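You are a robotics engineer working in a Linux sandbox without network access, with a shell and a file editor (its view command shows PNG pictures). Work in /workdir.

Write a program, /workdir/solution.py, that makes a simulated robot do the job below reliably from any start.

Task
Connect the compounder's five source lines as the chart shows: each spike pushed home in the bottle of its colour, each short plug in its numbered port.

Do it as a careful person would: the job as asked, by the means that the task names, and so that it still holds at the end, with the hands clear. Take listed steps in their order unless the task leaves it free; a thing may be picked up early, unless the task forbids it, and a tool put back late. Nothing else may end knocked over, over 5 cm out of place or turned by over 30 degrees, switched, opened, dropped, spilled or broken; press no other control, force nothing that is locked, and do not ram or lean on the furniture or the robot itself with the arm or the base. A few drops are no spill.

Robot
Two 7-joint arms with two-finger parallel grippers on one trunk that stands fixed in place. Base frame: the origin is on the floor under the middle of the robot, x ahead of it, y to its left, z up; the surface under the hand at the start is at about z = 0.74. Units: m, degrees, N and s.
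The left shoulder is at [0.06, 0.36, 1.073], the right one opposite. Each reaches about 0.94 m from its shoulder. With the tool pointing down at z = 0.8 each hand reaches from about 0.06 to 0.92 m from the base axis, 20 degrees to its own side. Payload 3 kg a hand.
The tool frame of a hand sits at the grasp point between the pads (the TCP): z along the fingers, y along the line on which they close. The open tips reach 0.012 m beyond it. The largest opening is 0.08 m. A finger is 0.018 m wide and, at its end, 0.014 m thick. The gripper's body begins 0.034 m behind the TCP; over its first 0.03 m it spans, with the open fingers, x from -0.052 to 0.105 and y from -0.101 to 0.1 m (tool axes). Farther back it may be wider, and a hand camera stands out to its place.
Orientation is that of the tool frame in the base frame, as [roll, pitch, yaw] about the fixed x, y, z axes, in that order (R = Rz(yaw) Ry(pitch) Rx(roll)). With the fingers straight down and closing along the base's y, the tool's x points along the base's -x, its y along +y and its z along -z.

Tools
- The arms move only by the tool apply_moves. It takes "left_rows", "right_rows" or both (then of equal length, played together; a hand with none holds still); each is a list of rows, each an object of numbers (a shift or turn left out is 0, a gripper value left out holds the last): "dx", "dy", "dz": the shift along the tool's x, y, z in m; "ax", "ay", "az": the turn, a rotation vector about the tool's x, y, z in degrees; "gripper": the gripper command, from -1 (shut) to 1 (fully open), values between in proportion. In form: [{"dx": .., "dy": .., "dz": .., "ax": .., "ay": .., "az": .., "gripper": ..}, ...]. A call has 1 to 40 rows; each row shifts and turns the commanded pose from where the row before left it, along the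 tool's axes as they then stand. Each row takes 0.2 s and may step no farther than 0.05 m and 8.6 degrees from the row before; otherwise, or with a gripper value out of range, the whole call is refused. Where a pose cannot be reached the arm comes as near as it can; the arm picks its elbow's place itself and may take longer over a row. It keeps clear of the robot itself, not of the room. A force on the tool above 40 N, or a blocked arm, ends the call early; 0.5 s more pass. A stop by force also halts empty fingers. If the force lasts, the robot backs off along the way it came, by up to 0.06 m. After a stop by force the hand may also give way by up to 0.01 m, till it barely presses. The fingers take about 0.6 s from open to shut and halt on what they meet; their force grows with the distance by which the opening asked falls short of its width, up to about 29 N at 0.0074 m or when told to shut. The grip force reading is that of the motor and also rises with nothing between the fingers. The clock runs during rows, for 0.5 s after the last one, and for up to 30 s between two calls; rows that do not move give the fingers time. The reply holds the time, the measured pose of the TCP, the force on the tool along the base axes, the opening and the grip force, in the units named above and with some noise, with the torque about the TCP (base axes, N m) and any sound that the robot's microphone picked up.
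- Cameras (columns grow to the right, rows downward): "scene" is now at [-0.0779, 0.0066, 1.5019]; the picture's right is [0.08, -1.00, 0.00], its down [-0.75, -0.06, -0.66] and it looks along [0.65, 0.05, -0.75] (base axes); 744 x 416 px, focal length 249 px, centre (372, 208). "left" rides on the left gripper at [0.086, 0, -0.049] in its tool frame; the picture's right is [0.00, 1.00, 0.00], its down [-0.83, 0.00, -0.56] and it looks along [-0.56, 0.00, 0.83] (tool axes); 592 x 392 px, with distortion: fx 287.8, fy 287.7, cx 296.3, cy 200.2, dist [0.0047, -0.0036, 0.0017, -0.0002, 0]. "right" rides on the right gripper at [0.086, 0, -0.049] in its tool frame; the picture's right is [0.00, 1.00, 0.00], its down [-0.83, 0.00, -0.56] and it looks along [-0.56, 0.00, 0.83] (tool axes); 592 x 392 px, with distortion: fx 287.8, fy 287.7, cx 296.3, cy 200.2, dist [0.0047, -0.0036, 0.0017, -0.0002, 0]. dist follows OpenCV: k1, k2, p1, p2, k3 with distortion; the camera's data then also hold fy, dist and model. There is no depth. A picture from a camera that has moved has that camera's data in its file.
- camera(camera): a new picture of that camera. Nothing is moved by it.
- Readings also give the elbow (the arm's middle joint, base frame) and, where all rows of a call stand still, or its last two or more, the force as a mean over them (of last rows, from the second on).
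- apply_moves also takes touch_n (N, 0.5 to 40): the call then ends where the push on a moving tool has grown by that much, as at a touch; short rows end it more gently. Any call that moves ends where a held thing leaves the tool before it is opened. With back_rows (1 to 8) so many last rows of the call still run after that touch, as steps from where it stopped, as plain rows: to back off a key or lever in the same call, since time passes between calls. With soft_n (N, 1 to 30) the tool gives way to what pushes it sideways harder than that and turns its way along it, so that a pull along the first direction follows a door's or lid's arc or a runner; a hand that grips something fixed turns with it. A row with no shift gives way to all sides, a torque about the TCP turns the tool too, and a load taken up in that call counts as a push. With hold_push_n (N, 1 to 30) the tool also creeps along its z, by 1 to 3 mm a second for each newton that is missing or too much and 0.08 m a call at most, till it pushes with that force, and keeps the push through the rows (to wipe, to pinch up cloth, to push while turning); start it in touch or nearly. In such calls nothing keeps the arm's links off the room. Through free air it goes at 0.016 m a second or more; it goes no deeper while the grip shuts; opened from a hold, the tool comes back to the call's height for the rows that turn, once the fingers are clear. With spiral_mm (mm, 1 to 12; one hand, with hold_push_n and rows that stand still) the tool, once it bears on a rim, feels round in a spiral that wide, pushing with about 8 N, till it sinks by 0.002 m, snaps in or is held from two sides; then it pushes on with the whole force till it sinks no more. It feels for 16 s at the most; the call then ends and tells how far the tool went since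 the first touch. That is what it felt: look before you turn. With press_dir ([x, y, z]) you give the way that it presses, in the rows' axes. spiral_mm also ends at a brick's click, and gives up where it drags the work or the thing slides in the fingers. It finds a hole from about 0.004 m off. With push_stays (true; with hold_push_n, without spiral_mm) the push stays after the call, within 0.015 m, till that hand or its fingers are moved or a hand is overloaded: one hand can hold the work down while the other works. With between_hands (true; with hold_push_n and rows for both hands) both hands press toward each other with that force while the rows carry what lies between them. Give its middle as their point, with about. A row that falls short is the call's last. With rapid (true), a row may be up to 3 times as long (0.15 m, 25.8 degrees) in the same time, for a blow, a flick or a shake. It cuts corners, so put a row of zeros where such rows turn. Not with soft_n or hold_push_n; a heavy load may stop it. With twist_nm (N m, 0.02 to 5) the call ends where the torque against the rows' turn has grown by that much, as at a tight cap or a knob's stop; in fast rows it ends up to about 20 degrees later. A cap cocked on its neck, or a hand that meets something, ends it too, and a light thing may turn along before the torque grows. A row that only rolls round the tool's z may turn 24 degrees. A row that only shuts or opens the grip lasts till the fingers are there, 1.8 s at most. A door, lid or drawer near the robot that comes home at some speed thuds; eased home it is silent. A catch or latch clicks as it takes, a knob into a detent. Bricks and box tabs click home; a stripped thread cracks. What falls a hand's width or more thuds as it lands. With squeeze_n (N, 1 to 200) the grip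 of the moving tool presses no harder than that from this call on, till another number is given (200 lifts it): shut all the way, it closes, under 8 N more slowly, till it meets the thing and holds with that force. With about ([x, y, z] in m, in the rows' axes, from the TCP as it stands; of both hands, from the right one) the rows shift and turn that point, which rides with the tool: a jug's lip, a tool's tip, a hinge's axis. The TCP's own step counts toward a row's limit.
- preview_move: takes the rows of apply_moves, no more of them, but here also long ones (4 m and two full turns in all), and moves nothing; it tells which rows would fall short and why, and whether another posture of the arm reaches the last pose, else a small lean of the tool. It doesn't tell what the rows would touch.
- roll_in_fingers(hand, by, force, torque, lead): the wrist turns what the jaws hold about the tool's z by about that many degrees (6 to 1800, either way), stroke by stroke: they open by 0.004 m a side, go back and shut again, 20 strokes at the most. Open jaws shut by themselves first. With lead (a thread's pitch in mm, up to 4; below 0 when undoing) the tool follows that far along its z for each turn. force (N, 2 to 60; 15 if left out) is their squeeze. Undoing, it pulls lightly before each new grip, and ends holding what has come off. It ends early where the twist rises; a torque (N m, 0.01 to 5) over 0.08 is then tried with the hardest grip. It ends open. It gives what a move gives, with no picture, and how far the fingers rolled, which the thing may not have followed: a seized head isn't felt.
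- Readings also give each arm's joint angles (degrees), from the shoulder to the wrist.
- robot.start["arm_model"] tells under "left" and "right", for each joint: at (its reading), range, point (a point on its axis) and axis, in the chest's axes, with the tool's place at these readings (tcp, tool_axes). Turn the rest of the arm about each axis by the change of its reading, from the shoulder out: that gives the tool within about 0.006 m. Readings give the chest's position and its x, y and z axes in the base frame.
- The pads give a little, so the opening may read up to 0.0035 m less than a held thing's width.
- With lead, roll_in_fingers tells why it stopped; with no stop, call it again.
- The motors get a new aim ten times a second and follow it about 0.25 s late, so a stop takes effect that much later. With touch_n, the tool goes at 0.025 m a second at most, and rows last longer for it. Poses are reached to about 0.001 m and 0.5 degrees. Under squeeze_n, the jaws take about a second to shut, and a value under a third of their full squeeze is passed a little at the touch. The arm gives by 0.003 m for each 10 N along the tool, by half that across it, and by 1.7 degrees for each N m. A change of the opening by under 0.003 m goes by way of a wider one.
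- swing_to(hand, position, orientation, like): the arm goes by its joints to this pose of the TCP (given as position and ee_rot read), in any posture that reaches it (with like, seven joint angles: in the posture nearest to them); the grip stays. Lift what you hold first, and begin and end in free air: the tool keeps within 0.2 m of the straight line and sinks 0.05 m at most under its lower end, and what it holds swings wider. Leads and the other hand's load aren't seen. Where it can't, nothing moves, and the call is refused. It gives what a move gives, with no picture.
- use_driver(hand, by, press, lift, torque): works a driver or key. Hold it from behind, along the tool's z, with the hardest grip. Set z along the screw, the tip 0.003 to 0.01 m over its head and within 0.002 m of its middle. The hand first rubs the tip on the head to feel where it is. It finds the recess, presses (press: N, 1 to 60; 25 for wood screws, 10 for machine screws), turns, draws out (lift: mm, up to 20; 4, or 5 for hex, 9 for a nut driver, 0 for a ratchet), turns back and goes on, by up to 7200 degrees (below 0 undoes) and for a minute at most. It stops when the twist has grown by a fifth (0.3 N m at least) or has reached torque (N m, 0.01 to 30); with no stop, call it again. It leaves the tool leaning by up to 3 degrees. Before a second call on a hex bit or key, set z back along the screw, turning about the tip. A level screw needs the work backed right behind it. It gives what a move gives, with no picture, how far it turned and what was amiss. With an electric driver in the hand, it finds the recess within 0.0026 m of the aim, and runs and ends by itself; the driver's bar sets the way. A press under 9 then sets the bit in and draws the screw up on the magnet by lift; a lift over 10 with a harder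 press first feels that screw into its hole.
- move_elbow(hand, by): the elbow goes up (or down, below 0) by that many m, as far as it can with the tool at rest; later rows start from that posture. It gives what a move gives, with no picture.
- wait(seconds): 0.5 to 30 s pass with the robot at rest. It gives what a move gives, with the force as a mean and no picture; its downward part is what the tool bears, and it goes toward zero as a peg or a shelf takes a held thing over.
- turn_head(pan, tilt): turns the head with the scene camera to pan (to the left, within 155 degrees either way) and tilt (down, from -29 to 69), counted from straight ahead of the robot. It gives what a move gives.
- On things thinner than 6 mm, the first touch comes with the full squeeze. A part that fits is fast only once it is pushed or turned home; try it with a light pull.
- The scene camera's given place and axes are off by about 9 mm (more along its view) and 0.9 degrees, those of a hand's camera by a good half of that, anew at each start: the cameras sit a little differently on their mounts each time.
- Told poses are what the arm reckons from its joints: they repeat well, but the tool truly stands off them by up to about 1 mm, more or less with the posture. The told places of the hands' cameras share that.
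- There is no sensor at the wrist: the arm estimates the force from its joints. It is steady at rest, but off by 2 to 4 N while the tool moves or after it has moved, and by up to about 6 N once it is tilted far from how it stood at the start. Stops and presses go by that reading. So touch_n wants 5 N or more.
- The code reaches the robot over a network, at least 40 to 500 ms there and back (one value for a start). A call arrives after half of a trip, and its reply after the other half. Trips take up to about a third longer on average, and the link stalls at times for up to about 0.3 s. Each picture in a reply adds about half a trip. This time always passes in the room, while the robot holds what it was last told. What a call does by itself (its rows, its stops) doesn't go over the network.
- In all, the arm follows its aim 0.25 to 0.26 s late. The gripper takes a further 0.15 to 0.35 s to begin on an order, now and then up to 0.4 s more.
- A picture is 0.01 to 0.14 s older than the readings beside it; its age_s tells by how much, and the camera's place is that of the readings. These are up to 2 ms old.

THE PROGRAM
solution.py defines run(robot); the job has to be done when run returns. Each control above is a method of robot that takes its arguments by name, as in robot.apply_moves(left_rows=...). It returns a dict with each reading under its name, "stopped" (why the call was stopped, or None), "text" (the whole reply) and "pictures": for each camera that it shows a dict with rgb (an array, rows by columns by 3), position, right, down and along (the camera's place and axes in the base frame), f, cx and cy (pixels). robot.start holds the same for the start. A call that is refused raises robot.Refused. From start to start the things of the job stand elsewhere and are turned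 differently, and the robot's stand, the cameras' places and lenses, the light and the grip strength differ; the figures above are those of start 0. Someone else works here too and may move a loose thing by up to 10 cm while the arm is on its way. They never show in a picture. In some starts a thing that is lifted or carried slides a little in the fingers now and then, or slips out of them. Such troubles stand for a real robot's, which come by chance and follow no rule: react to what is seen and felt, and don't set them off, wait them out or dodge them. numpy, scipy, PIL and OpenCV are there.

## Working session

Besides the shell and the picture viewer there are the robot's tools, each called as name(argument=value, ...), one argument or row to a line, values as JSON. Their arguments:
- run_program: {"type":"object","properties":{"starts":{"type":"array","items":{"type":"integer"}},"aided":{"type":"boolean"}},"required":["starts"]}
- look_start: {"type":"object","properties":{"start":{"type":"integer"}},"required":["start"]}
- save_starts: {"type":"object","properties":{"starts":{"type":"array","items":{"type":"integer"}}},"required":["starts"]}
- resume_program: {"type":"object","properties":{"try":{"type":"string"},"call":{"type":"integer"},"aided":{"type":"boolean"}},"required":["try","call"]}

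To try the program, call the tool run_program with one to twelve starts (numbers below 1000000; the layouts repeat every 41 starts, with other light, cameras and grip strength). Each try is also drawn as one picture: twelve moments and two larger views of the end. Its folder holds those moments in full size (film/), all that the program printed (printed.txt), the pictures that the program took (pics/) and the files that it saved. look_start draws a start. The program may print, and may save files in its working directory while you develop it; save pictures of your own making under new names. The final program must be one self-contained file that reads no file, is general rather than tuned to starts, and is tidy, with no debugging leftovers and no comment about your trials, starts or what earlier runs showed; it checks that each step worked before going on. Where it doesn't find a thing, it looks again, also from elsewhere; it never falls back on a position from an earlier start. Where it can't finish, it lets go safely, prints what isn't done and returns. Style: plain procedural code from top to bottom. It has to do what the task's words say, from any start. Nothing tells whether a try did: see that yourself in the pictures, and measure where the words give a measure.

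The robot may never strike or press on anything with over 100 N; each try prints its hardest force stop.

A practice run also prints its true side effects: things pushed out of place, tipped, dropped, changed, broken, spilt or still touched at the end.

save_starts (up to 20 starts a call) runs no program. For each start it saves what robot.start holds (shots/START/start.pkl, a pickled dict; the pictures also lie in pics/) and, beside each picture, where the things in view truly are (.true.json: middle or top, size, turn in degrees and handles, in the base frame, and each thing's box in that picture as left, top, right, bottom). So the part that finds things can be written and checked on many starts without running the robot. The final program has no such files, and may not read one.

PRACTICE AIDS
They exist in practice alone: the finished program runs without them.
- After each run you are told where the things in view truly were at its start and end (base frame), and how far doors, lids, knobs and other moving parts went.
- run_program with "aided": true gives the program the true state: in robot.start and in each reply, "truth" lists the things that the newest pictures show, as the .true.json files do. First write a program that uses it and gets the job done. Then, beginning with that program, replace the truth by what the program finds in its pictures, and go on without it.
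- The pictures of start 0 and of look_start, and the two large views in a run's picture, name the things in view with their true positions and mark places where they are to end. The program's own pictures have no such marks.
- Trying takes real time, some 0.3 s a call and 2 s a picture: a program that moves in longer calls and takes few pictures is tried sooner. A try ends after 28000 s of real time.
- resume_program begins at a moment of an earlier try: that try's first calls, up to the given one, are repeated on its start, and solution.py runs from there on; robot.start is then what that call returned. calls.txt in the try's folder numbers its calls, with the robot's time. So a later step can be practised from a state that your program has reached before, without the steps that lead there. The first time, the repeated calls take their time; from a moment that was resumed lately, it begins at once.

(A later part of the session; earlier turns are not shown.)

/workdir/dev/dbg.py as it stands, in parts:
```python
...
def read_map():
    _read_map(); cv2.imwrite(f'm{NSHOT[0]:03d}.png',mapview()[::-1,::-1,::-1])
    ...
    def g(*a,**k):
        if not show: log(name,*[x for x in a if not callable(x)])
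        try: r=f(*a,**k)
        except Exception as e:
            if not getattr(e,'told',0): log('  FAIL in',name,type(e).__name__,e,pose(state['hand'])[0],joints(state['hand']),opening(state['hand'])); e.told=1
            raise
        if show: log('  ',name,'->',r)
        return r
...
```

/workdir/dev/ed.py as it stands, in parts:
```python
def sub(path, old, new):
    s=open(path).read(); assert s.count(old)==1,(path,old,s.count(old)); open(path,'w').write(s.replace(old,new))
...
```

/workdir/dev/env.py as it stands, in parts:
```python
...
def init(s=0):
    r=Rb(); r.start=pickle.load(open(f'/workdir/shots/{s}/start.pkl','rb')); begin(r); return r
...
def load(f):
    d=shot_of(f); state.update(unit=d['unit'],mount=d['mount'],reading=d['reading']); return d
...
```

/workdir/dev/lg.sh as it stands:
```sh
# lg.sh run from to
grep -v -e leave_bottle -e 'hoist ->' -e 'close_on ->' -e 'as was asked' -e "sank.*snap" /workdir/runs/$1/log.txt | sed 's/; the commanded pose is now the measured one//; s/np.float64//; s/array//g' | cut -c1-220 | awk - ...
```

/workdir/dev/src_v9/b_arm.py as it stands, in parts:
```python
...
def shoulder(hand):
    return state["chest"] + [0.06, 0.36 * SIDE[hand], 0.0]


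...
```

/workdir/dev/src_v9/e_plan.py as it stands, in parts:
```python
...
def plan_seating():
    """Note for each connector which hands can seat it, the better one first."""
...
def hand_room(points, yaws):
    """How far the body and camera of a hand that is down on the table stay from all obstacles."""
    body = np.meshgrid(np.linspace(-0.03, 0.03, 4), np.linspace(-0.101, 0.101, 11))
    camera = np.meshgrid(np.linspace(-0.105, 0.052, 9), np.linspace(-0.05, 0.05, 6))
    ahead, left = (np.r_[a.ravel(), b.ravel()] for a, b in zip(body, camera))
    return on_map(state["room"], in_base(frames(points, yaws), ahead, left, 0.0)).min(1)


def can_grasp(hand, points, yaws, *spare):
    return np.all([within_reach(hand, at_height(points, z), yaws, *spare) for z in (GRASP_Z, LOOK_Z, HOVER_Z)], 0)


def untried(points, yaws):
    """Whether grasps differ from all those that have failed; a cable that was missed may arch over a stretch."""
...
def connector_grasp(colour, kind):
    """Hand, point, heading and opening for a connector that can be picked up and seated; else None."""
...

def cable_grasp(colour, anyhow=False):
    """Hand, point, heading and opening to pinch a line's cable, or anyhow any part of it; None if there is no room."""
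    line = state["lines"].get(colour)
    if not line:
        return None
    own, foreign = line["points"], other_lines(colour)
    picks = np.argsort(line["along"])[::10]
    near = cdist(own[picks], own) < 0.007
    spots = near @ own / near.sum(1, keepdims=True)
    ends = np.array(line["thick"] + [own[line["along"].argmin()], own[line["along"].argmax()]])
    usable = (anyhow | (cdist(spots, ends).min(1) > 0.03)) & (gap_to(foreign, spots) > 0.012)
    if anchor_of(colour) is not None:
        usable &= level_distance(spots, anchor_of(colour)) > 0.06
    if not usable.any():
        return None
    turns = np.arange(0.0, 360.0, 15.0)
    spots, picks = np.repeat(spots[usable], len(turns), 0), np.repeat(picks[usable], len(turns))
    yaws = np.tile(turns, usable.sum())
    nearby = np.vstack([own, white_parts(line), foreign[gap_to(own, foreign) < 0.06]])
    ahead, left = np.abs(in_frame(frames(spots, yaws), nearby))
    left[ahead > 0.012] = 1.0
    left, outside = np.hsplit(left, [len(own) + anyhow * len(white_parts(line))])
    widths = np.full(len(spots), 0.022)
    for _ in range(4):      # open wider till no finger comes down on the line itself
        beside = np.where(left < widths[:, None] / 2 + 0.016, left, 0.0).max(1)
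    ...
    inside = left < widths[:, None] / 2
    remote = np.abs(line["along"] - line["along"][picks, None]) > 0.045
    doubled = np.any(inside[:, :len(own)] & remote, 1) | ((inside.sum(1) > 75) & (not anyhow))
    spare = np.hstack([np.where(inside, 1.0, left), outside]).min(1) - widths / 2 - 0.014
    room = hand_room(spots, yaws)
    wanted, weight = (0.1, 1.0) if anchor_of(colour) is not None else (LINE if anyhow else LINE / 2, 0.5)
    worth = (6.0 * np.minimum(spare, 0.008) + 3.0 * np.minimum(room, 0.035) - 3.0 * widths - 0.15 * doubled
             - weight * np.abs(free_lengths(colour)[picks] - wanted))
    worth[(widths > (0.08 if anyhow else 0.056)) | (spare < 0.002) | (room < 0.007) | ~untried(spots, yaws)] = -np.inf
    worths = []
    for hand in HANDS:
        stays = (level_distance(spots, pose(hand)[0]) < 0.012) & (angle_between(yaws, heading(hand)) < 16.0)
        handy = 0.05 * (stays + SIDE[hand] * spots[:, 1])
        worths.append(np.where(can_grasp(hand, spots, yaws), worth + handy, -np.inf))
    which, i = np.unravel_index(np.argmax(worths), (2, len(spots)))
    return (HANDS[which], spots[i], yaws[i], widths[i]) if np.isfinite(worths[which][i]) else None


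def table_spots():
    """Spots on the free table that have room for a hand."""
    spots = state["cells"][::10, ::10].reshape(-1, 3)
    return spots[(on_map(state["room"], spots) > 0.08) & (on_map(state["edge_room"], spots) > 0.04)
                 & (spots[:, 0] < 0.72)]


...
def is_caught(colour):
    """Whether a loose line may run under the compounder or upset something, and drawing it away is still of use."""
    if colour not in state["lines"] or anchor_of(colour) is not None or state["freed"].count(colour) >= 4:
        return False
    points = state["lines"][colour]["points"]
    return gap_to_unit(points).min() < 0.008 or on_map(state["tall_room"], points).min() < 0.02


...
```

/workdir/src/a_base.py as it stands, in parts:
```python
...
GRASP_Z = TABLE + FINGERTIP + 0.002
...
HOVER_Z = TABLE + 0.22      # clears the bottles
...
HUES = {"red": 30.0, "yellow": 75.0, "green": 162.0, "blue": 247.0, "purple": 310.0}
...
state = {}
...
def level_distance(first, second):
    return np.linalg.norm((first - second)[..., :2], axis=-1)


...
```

```bash
cd /workdir; sh dev/lg.sh 060_start112 0 520 | grep -v -e elbow -e depth -e route | tail -42; grep -n -e '  ! ' -e FAIL -e LINED -e draw_cable -e 'NOT SEEN' runs/060_start{104,105,106,107,108,109,110,111,113,114,138}/log.txt | grep -v -e "snap" | sed 's/runs.060_start//; s/log.txt//' | cut -c1-200
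```

```text
(25) (26) [199] work_on green plug
(27) [207]    grasp right [ 0.5336 -0.3768] 170 0.023 
[214]    closed 0.0136 0.7545
[240]    pushed green plug [ 0.0026 -0.0005 -0.0004] ['heard: snap'] 5
(29) (30) [247]    landed [-0.027  0.025] 33 NOT graspable
[247] work_on red plug
(31) [253]    grasp right [ 0.7374 -0.2361] -12 0.023 
[259]    closed 0.0136 0.7541
[285]    pushed red plug [-0.0013 -0.0005 -0.    ] ['heard: snap'] 4
(33) (34) [292]    landed [ 0.026 -0.041] -26 graspable
[292] work_on purple plug
[292] free_line purple
[292] survey_round purple
(35) (36) [303]   FAIL in free_line Setback the purple line cannot be taken where it lies [0.7905 0.2695 1.0405] [ -0.6  51.2  15.8  44.5 -10.1  95.5  10.1] 0.0799
[303]   SETBACK in work_on ('purple', 'plug')
[303] tidy_up
[305] check_seats
(37) [307]    housing 0.99 [ 0.7 -0.8] 0.0
[307] survey_table
(38) (39) (40) (41) [325] work_on red spike
(42) [342]    grasp left [ 0.547  -0.2246] -90 0.025  risk 0.0
[348]    closed 0.016 0.7532
(43) [352]    housing 0.98 [ 0.7 -0. ] 0.0
[360]    pivot -0.5 []
[369]    pushed red spike [-0.0018 -0.0007  0.0013] ['heard: snap'] 6
(45) [370]    gap red -0.45
(46) [411] work_on purple plug
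[411] free_line purple
[411] survey_round purple
(47) (48) [416]   FAIL in free_line Setback the purple line cannot be taken where it lies [0.7897 0.2684 1.041 ] [11.1 49.5 -8.9 46.5  7.3 94.2  4.8] 0.0799
[416]   SETBACK in work_on ('purple', 'plug')
[416] tidy_up
[418] check_seats
(49) [420]    housing 0.98 [ 0.7 -0. ] 0.0
[420] survey_table
(52) (53) [444] work_on yellow spike
(54) [458]    grasp left [0.3503 0.0319] -120 0.025  risk 0.0
[465]    closed 0.0156 0.7532
(55) [470]    housing 0.98 [ 0.7 -0. ] 0.0
[479]    pivot -4.0 []
[488]    pushed yellow spike [-0.0017 -0.0009  0.0022] ['heard: snap'] 6
(57) [490]    gap yellow -0.20
104/:30:[109]    ! row 10 (right hand): the held thing left the tool ['heard: thud'] [ 0.5542 -0.0004  0.9688] [-0.1, 1.1, 0.5]
104/:31:[109]   FAIL in work_on Setback the right hand was stopped on its way [ 0.5542 -0.0004  0.9688] [ 15.6  18.4  21.8 111.4  -8.7  51.7  36.3] 0.0
104/:203:[836] draw_cable_aside right green 1
105/:72:[339]    ! row 1 (right hand): the force on the tool passed its limit at 40 N (the readings are from  [] [ 0.6765 -0.2179  0.7525] [-1.6, -0.1, 1.4]
105/:127:[615]   FAIL in shift_line Setback the fingers did not close on the red cable [ 0.3692 -0.1399  0.7531] [ 33.   20.8   1.4 156.4  -3.2   2.7 -52.7] 0.0
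105/:178:[841]   FAIL in leave_bottle Refused it found no way there; nothing moved [0.5143 0.0535 1.0208] [  87.7   19.   -30.9  126.5 -103.9   68.8  -32.5] 0.0303
105/:214:[970]    ! row 3 (left hand): it sank and bears again, or is held from two sides [] [0.746  0.0184 0.8872] [-2.5, 3.1, 2.6]
106/:133:[597] draw_cable_aside left red 1
106/:149:[686]    !  ['heard: thud'] [0.4169 0.2592 1.053 ] [-1.6, 0.9, -0.6]
106/:157:[706]    !  ['heard: pop'] [0.3326 0.2858 0.8758] [-0.4, 1.8, -0.2]
106/:162:[720]    NOT SEEN seated green plug
106/:164:[722]    NOT SEEN seated green plug
106/:166:[724]    NOT SEEN seated green plug
107/:119:[561]    ! row 1 (left hand): the force on the tool passed its limit at 40 N (the readings are from a [] [0.488  0.2733 0.7522] [-0.1, -0.3, 1.2]
107/:161:[763]    ! row 3 (left hand): it sank and bears again, or is held from two sides [] [0.7818 0.2378 0.8858] [0.6, -1.7, 3.9]
107/:178:[848]    ! row 3 (right hand): it sank and bears again, or is held from two sides [] [0.8017 0.0691 0.8896] [-3.8, -0.2, 0.2]
107/:183:[856] draw_cable_aside right green 1
108/:126:[625]    !  ['heard: thud'] [ 0.4386 -0.7395  1.1009] [1.7, -0.2, -0.3]
108/:132:[650]   FAIL in cable_route Setback there is no free place for the purple line [0.4441 0.0588 0.7528] [ 25.3  29.3   9.8 136.3 -17.5  15.4  50.8] 0.0027
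108/:135:[652]    !  ['heard: pop'] [0.4556 0.0391 0.8358] [-1.2, 2.6, -0.1]
108/:139:[661]    NOT SEEN seated purple plug
108/:141:[663]    NOT SEEN seated purple plug
108/:143:[666]    NOT SEEN seated purple plug
109/:72:[318]    ! row 8 (right hand): the held thing left the tool [] [ 0.4682 -0.3709  0.9083] [-1.1, -1.1, 3.4]
109/:73:[318]   FAIL in work_on Setback the right hand was stopped on its way [ 0.4682 -0.3709  0.9083] [-17.6  -6.5  16.6 154.1   3.9  32.4  68.1] 0.0
109/:161:[689]    ! row 3 (right hand): it sank and bears again, or is held from two sides [] [ 0.7296 -0.0396  0.8861] [-1.4, -1.7, 3.8]
109/:166:[694] draw_cable_aside right green 1
109/:193:[838]    ! row 3 (left hand): it sank and bears again, or is held from two sides [] [0.7382 0.0739 0.8876] [0.5, 0.9, 1.1]
109/:198:[843] draw_cable_aside left yellow 1
110/:177:[875]    NOT SEEN seated red plug
111/:78:[343]    ! row 1 (right hand): the force on the tool passed its limit at 40 N (the readings are from  [] [ 0.542  -0.3193  0.7521] [-3.4, 0.5, 2.6]
114/:166:[885]    ! row 3 (left hand): it sank and bears again, or is held from two sides [] [0.7163 0.1795 0.8851] [-2.5, 0.4, 5.1]
138/:169:[729] draw_cable_aside right green 1
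```

View /workdir/runs/060_start112/film.png

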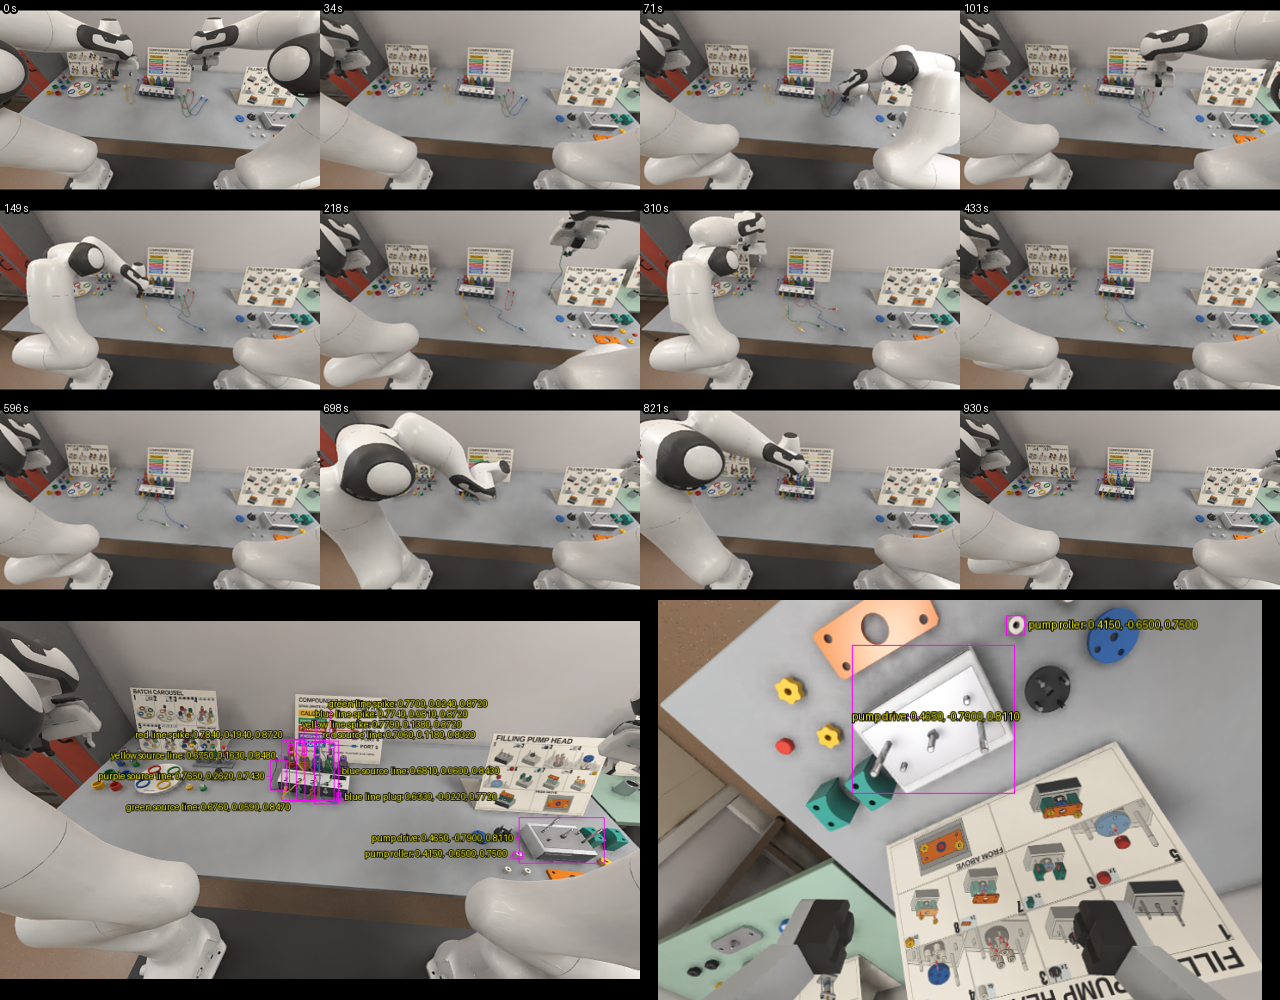

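```bash
cd /workdir; ls runs/060_start112/*.pkz | tr '\n' ' '; ls -d runs/*_start30 runs/*_start71; cat dev/sh.py; python dev/sh.py 060_start112 2 1 35 36 7 m36
```

```text
runs/060_start112/d0059.pkz runs/060_start112/d0104.pkz runs/060_start112/d0157.pkz runs/060_start112/d0199.pkz runs/060_start112/d0247.pkz runs/060_start112/d0292.pkz runs/060_start112/d0324.pkz runs/060_start112/d0410.pkz runs/060_start112/d0443.pkz runs/060_start112/d0531.pkz runs/060_start112/d0561.pkz runs/060_start112/d0589.pkz runs/060_start112/d0678.pkz runs/060_start112/d0740.pkz runs/060_start112/d0767.pkz runs/060_start112/d0802.pkz runs/060_start112/d0842.pkz runs/060_start112/d0877.pkz runs/060_start112/d0909.pkz runs/037_start30
# sh.py run cols scale shots...   (mNN for a map)
exec(open('/workdir/dev/env.py').read())
r=sys.argv[1]; ims=[]
for a in sys.argv[4:]:
    if a[0]=='m': im=cv2.resize(cv2.imread(f'runs/{r}/m{int(a[1:]):03d}.png')[:,:,::-1],None,fx=0.66,fy=0.66,interpolation=cv2.INTER_AREA)
    else: im=np.ascontiguousarray(pickle.load(open(f'runs/{r}/s{int(a):03d}.pkl','rb'))['shot']['rgb'])
    im=np.ascontiguousarray(im); cv2.putText(im,a,(4,16),0,0.6,(255,255,0),2); ims.append(im)
grid(ims,int(sys.argv[2]),'v/a.png',float(sys.argv[3]))ls: cannot access 'runs/*_start71': No such file or directory
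```

View /workdir/v/a.png

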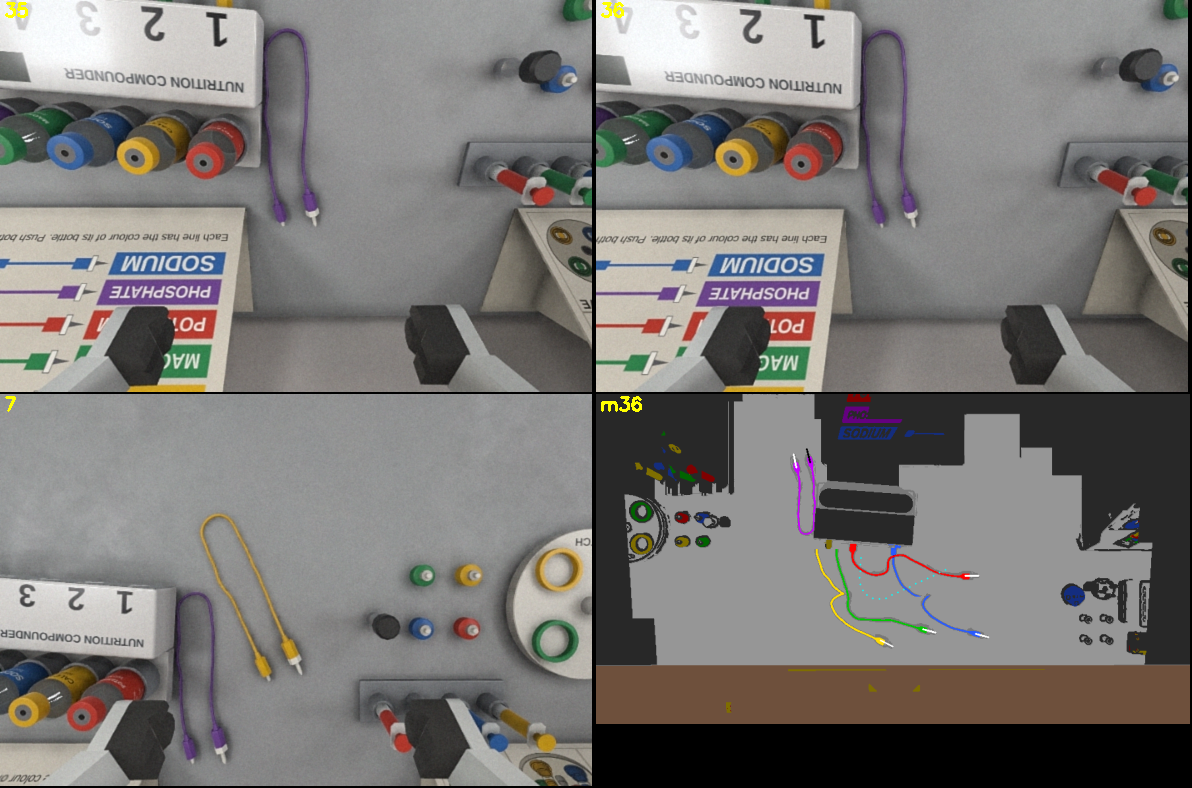

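```bash
cd /workdir; grep -n -A7 'work_on purple' runs/037_start30/log.txt | grep -v shot | head -24 | cut -c1-200; cat runs/037_start30/printed.txt; cat > dev/t30.py <<'E'
exec(open('/workdir/dev/env.py').read())
import gzip
init(0)
for f in ('d0292','d0324','d0909'):
    st=pickle.load(gzip.open(f'runs/060_start112/{f}.pkz')); state.update(st); state['reading']=pickle.load(open('runs/060_start112/s036.pkl','rb'))['reading']; read_map()
    l=state['lines']['purple']; print(f,l['ends'],is_caught('purple'),cable_grasp('purple'),cable_grasp('purple',True))
    for k,(p,y) in l['ends'].items():
        ys=y+np.arange(-45,46,15.0)
        for fl in (0,180):
            print(k,fl,hand_room(np.tile(p,(7,1)),ys+fl).round(3),can_grasp('left',np.tile(p,(7,1)),ys+fl)*1, [round(float(np.hypot(level_distance(p,shoulder('left'))-0.088,z+0.207-1.073)),3) for z in (GRASP_Z,HOVER_Z)])
    own=l['points'][np.argsort(l['along'])[::20]]; T=np.arange(0,360,15.0)
    if f=='d0324':
      for p in own:
        P=np.tile(p,(24,1)); r=hand_room(P,T); c=can_grasp('left',P,T)
        print(p[:2],[int(t) for t,a,b in zip(T,r,c) if a>0.007 and b],'unreachable',[int(t) for t,a,b in zip(T,r,c) if a>0.007 and not b])
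E
python dev/t30.py
```

```text
70:[288] work_on purple plug
71-[288] free_line purple
72-[288] survey_round purple
73-[293]    elbow right [-13.  -3. -32. 117.  -2.  66. -14.] 1
76-[305]    elbow left [-34.  25.  45. 110. -22.  54. -98.] 2
--
86:[350] work_on purple plug
87-[350] shift_line purple plug
89-[354]    grasp left [0.4437 0.3436] 300 0.022 
90-[362]    closed 0.0022 0.7535
91-[362]    cable_route -> (array([0.3983, 0.6298, 1.0755]), array([0.4392, 0.3979, 0.77  ]), np.float64(10.0))
94:[382] work_on purple plug
96-[388]    grasp left [0.4442 0.6069] 110 0.023 
97-[394]    closed 0.0133 0.7541
98-[394]    route [0.3387 0.1935 1.22  ] 265.0 spike at [0.3403 0.2134]
100-[414]    depth 5.8 [] 0.0133
101-[423]    pushed purple plug [ 0.0025  0.0007 -0.0023] ['heard: snap'] 7
--
125:[542] work_on purple spike
126-[549]    elbow left [ -7.  -3. -38. 118.  -2.  65. -13.] 1
127-[556]    elbow right [ 39.  39.  33.  85. -23.  63. -64.] 2
129-[560]    grasp right [0.362 0.281] 140 0.025 
130-[566]    closed 0.0155 0.7534
132-[572]    housing 0.85 [-0.  -0.8] 0.0
d0292 {} True None ('left', array([0.8063, 0.2819, 0.743 ]), np.float64(240.0), np.float64(0.06664998560736703))
d0324 {} True None None
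[0.91 0.25] [] unreachable []
[0.906 0.244] [] unreachable []
[0.898 0.248] [] unreachable []
[0.894 0.254] [] unreachable []
[0.89  0.242] [] unreachable []
[0.884 0.252] [] unreachable []
[0.878 0.246] [] unreachable []
[0.866 0.24 ] [] unreachable []
[0.852 0.242] [] unreachable []
[0.84  0.238] [] unreachable []
[0.826 0.24 ] [] unreachable []
[0.812 0.242] [] unreachable []
[0.8   0.238] [] unreachable []
[0.786 0.24 ] [] unreachable []
[0.774 0.234] [] unreachable []
[0.76  0.236] [] unreachable []
[0.748 0.236] [] unreachable []
[0.734 0.238] [] unreachable []
[0.722 0.24 ] [] unreachable []
[0.708 0.238] [] unreachable []
[0.692 0.24 ] [] unreachable []
[0.678 0.248] [] unreachable []
[0.672 0.262] [] unreachable []
[0.678 0.278] [] unreachable []
[0.694 0.282] [] unreachable []
[0.706 0.286] [] unreachable []
[0.72  0.286] [] unreachable []
[0.734 0.284] [] unreachable []
[0.746 0.288] [] unreachable []
[0.76  0.286] [] unreachable []
[0.776 0.286] [] unreachable []
[0.79  0.286] [255] unreachable []
[0.804 0.28 ] [255] unreachable []
[0.818 0.282] [255, 270] unreachable []
[0.832 0.284] [240, 255, 270] unreachable []
[0.846 0.284] [255, 270] unreachable []
[0.858 0.288] [] unreachable [255, 270, 285]
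[0.868 0.282] [] unreachable [255, 270]
[0.872 0.29 ] [] unreachable [240, 255, 270, 285]
[0.876 0.294] [] unreachable [240, 255, 270, 285, 315]
[0.882 0.284] [] unreachable [255, 270]
[0.884 0.298] [] unreachable [240, 255, 270, 285, 300, 315]
[0.89  0.292] [] unreachable [240, 255, 270, 285, 300]
d0909 {} True None None
```

```bash
cd /workdir; grep -n -A12 'free_line purple' runs/037_start30/log.txt | cut -c1-200 | head -16; cat > dev/t31.py <<'E'
exec(open('/workdir/dev/env.py').read())
import gzip
init(0)
src=open('src/e_plan.py').read(); a=src.index('def cable_grasp'); b=src.index('def table_spots')
for step,room in ((15,0.007),(5,0.007),(15,0.002),(5,0.002)):
  exec(src[a:b].replace('360.0, 15.0',f'360.0, {step}').replace('room < 0.007',f'room < {room}').replace('    which, i =','    global N; N=np.isfinite(worths).sum()\n    which, i ='))
  print(step,room)
  for f in ('d0059','d0292','d0324','d0443','d0561','d0740','d0909'):
    st=pickle.load(gzip.open(f'runs/060_start112/{f}.pkz')); state.update(st); state['reading']=pickle.load(open('runs/060_start112/s036.pkl','rb'))['reading']; read_map()
    t=time.time(); g=cable_grasp('purple',True); print('  ',f,N,g and (g[1][:2],float(g[2]),round(float(g[3]),3),hand_room(g[1][None],np.array([g[2]]))),round(time.time()-t,2))
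E
python dev/t31.py
```

```text
71:[288] free_line purple
72-[288] survey_round purple
73-[293]    elbow right [-13.  -3. -32. 117.  -2.  66. -14.] 1
74-[299]    shot 35 left
75-[300]    shot 36 left
76-[305]    elbow left [-34.  25.  45. 110. -22.  54. -98.] 2
77-[311]    shot 37 left
78-[311]    grasp left [0.8075 0.282 ] 240 0.065 
79-[321]    closed 0.0026 0.7532
80-[321]    freeing_goal -> [0.4837 0.4807 0.784 ]
81-[346]    shot 38 left
82-[347]    shot 39 left
83-[347] check_seats
15 0.007
   d0059 0 None 0.1
   d0292 1 (array([0.8063, 0.2819]), 240.0, 0.067, array([0.0072], dtype=float32)) 0.05
   d0324 0 None 0.04
   d0443 0 None 0.07
   d0561 1 (array([0.8083, 0.2821]), 240.0, 0.066, array([0.008], dtype=float32)) 0.05
   d0740 1 (array([0.8083, 0.2821]), 240.0, 0.066, array([0.008], dtype=float32)) 0.07
   d0909 0 None 0.05
5 0.007
   d0059 0 None 0.27
   d0292 5 (array([0.8063, 0.2819]), 240.0, 0.067, array([0.0072], dtype=float32)) 0.26
   d0324 4 (array([0.818, 0.282]), 245.0, 0.079, array([0.012], dtype=float32)) 0.15
   d0443 3 (array([0.818 , 0.2818]), 245.0, 0.079, array([0.012], dtype=float32)) 0.15
   d0561 6 (array([0.8083, 0.2821]), 240.0, 0.066, array([0.008], dtype=float32)) 0.14
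   d0740 6 (array([0.8083, 0.2821]), 240.0, 0.066, array([0.008], dtype=float32)) 0.21
   d0909 4 (array([0.816 , 0.2822]), 245.0, 0.078, array([0.012], dtype=float32)) 0.15
15 0.002
   d0059 0 None 0.05
   d0292 8 (array([0.8397, 0.2828]), 240.0, 0.056, array([0.0028], dtype=float32)) 0.04
   d0324 8 (array([0.832 , 0.2822]), 240.0, 0.057, array([0.0056], dtype=float32)) 0.04
   d0443 9 (array([0.832, 0.282]), 240.0, 0.057, array([0.0056], dtype=float32)) 0.06
   d0561 8 (array([0.834 , 0.2818]), 240.0, 0.057, array([0.0056], dtype=float32)) 0.05
   d0740 8 (array([0.834 , 0.2818]), 240.0, 0.057, array([0.0056], dtype=float32)) 0.05
   d0909 8 (array([0.828 , 0.2818]), 240.0, 0.057, array([0.006], dtype=float32)) 0.05
5 0.002
   d0059 0 None 0.3
   d0292 19 (array([0.8397, 0.2828]), 240.0, 0.056, array([0.0028], dtype=float32)) 0.14
   d0324 19 (array([0.832 , 0.2822]), 240.0, 0.057, array([0.0056], dtype=float32)) 0.15
   d0443 17 (array([0.832, 0.282]), 240.0, 0.057, array([0.0056], dtype=float32)) 0.15
   d0561 19 (array([0.834 , 0.2818]), 240.0, 0.057, array([0.0056], dtype=float32)) 0.27
   d0740 19 (array([0.834 , 0.2818]), 240.0, 0.057, array([0.0056], dtype=float32)) 0.19
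   d0909 16 (array([0.828 , 0.2818]), 240.0, 0.057, array([0.006], dtype=float32)) 0.16
```

```bash
cd /workdir; python - <<'E'
exec(open('/workdir/dev/ed.py').read())
sub('src/e_plan.py','''    turns = np.arange(0.0, 360.0, 15.0)
    spots, picks''','''    widest, least_room, turn_step = (0.08, 0.003, 5.0) if anyhow else (0.056, 0.007, 15.0)
    turns = np.arange(0.0, 360.0, turn_step)
    spots, picks''')
sub('src/e_plan.py','''    worth[(widths > (0.08 if anyhow else 0.056)) | (spare < 0.002) | (room < 0.007) | ~untried(spots, yaws)] = -np.inf''','''    worth[(widths > widest) | (spare < 0.002) | (room < least_room) | ~untried(spots, yaws)] = -np.inf''')
E
cat > dev/t32.py <<'E'
exec(open('/workdir/dev/env.py').read())
import gzip,re
init(0)
src=open('src/e_plan.py').read(); a=src.index('def cable_grasp'); b=src.index('def table_spots')
exec(src[a:b].replace('    which, i =','    global N; N=np.isfinite(worths).sum()\n    which, i ='))
seen=set()
for r in sorted(glob.glob('runs/0[3-6]*_start*'),reverse=True):
    fs=sorted(glob.glob(r+'/d0???.pkz')); s=int(r.split('start')[1])
    if len(fs)<3 or s%41 in seen or int(fs[0][-8:-4])>110: continue
    seen.add(s%41)
    st=pickle.load(gzip.open(fs[0])); init(0); state.update({k:v for k,v in st.items() if k not in('shifted','freed','stuck')}); lines=st['lines']; read_map(); state['lines']=lines
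    if 'able' not in st: plan_seating()
    out=[]
    for c in HUES:
        if c not in lines: out.append(c+' unseen'); continue
        state['lines']={c:lines[c]}
        N=0; cable_grasp(c); n=N
        if n<12:
            N=0; cable_grasp(c,True); out.append(f"{c} cable {n} anyhow {N} plug {bool(connector_grasp(c,'plug'))} caught {is_caught(c)}")
    print(s%41,r[5:],out,flush=True)
print(sorted(set(range(41))-seen))
E
python dev/t32.py; sh dev/lg.sh 060_start106 640 730 | grep -v elbow; echo; sh dev/lg.sh 060_start108 520 670| grep -v elbow
```

```text
15 060_start138 ['purple cable 0 anyhow 0 plug False caught True']
32 060_start114 []
31 060_start113 []
30 060_start112 ['purple cable 0 anyhow 0 plug False caught True']
29 060_start111 []
28 060_start110 []
27 060_start109 []
26 060_start108 []
25 060_start107 []
24 060_start106 []
23 060_start105 []
22 060_start104 []
34 059_start75 ['green cable 0 anyhow 0 plug False caught True']
17 056_start99 []
9 056_start91 []
5 056_start87 []
3 056_start85 []
1 056_start83 ['green cable 4 anyhow 117 plug False caught True']
0 056_start82 []
39 056_start80 []
37 056_start78 []
21 056_start103 []
20 046_start61 ['purple cable 5 anyhow 91 plug False caught True']
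40 046_start40 ['yellow cable 5 anyhow 31 plug False caught True']
38 046_start38 []
36 046_start36 ['yellow cable 0 anyhow 117 plug False caught True']
35 046_start35 []
33 046_start33 []
[2, 4, 6, 7, 8, 10, 11, 12, 13, 14, 16, 18, 19]
(57) [645] work_on green spike
[645] shift_line green spike
(58) [663]    grasp right [0.3172 0.2242] 105 0.022 
[672]    closed 0.003 0.7537
[672]    cable_route -> (([0.4017, 0.2898, 0.9021]), ([0.391 , 0.2287, 0.77  ]), (80.0))
[686]    !  ['heard: thud'] [0.4169 0.2592 1.053 ] [-1.6, 0.9, -0.6]
(59) [686] work_on green spike
[686] shift_line green spike
(60) [692]    grasp right [0.3249 0.1727] 135 0.022 
[703]    closed 0.003 0.7536
[703]    cable_route -> (([0.3323, 0.2864, 0.8756]), ([0.3596, 0.2636, 0.77  ]), (140.0))
[706]    !  ['heard: pop'] [0.3326 0.2858 0.8758] [-0.4, 1.8, -0.2]
(61) [717] check_seats
(62) [720]    housing 0.98 [0.8 0. ] 0.0
[720]    NOT SEEN seated green plug
(63) [722]    NOT SEEN seated green plug
(64) [724]    NOT SEEN seated green plug
[724] survey_table
(65) 

(44) [523]    housing 0.99 [0.8 0. ] 0.0
[523] work_on green plug
(45) [529]    grasp right [ 0.4303 -0.3663] -62 0.023 
[537]    closed 0.0134 0.7543
[537]    route [ 0.4063 -0.1082  1.22  ] 37.0 spike at [ 0.3903 -0.1202]
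(46) [558]    depth 6.2 [] 0.0122
[567]    pushed green plug [ 0.0018 -0.0008  0.0005] ['heard: snap'] 5
(47) (48) [576]    landed [-0.013 -0.041] -52 NOT graspable
[576] work_on green spike
[576] shift_line green spike
(49) [583]    grasp right [ 0.429 -0.071] 45 0.022 
[592]    closed 0.0025 0.7539
[592]    cable_route -> (([0.41  , 0.02  , 0.8937]), ([0.4637, 0.02  , 0.77  ]), (360.0))
(50) [604] work_on purple spike
(51) [610] shift_line purple spike
(52) [625]    !  ['heard: thud'] [ 0.4386 -0.7395  1.1009] [1.7, -0.2, -0.3]
(53) [640]    grasp left [0.4436 0.0586] 0 0.022 
[650]    closed 0.0027 0.7528
[650]   FAIL in cable_route Setback there is no free place for the purple line [0.4441 0.0588 0.7528] [ 25.3  29.3   9.8 136.3 -17.5  15.4  50.8] 0.0027
[650]   SETBACK in work_on ('purple', 'spike')
[650] tidy_up
[652]    !  ['heard: pop'] [0.4556 0.0391 0.8358] [-1.2, 2.6, -0.1]
[660] check_seats
(54) [661]    housing 0.99 [ 0.  -0.7] 0.0
[661]    NOT SEEN seated purple plug
(55) [663]    NOT SEEN seated purple plug
(56) [666]    NOT SEEN seated purple plug
[666] survey_table
(57) 
```

```bash
cd /workdir; python dev/sh.py 060_start108 3 0.95 48 50 51 52 53 m53; cp v/a.png v/b.png; python dev/sh.py 060_start106 3 0.95 57 58 59 60 61 m60
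```

```text
(no output)
```

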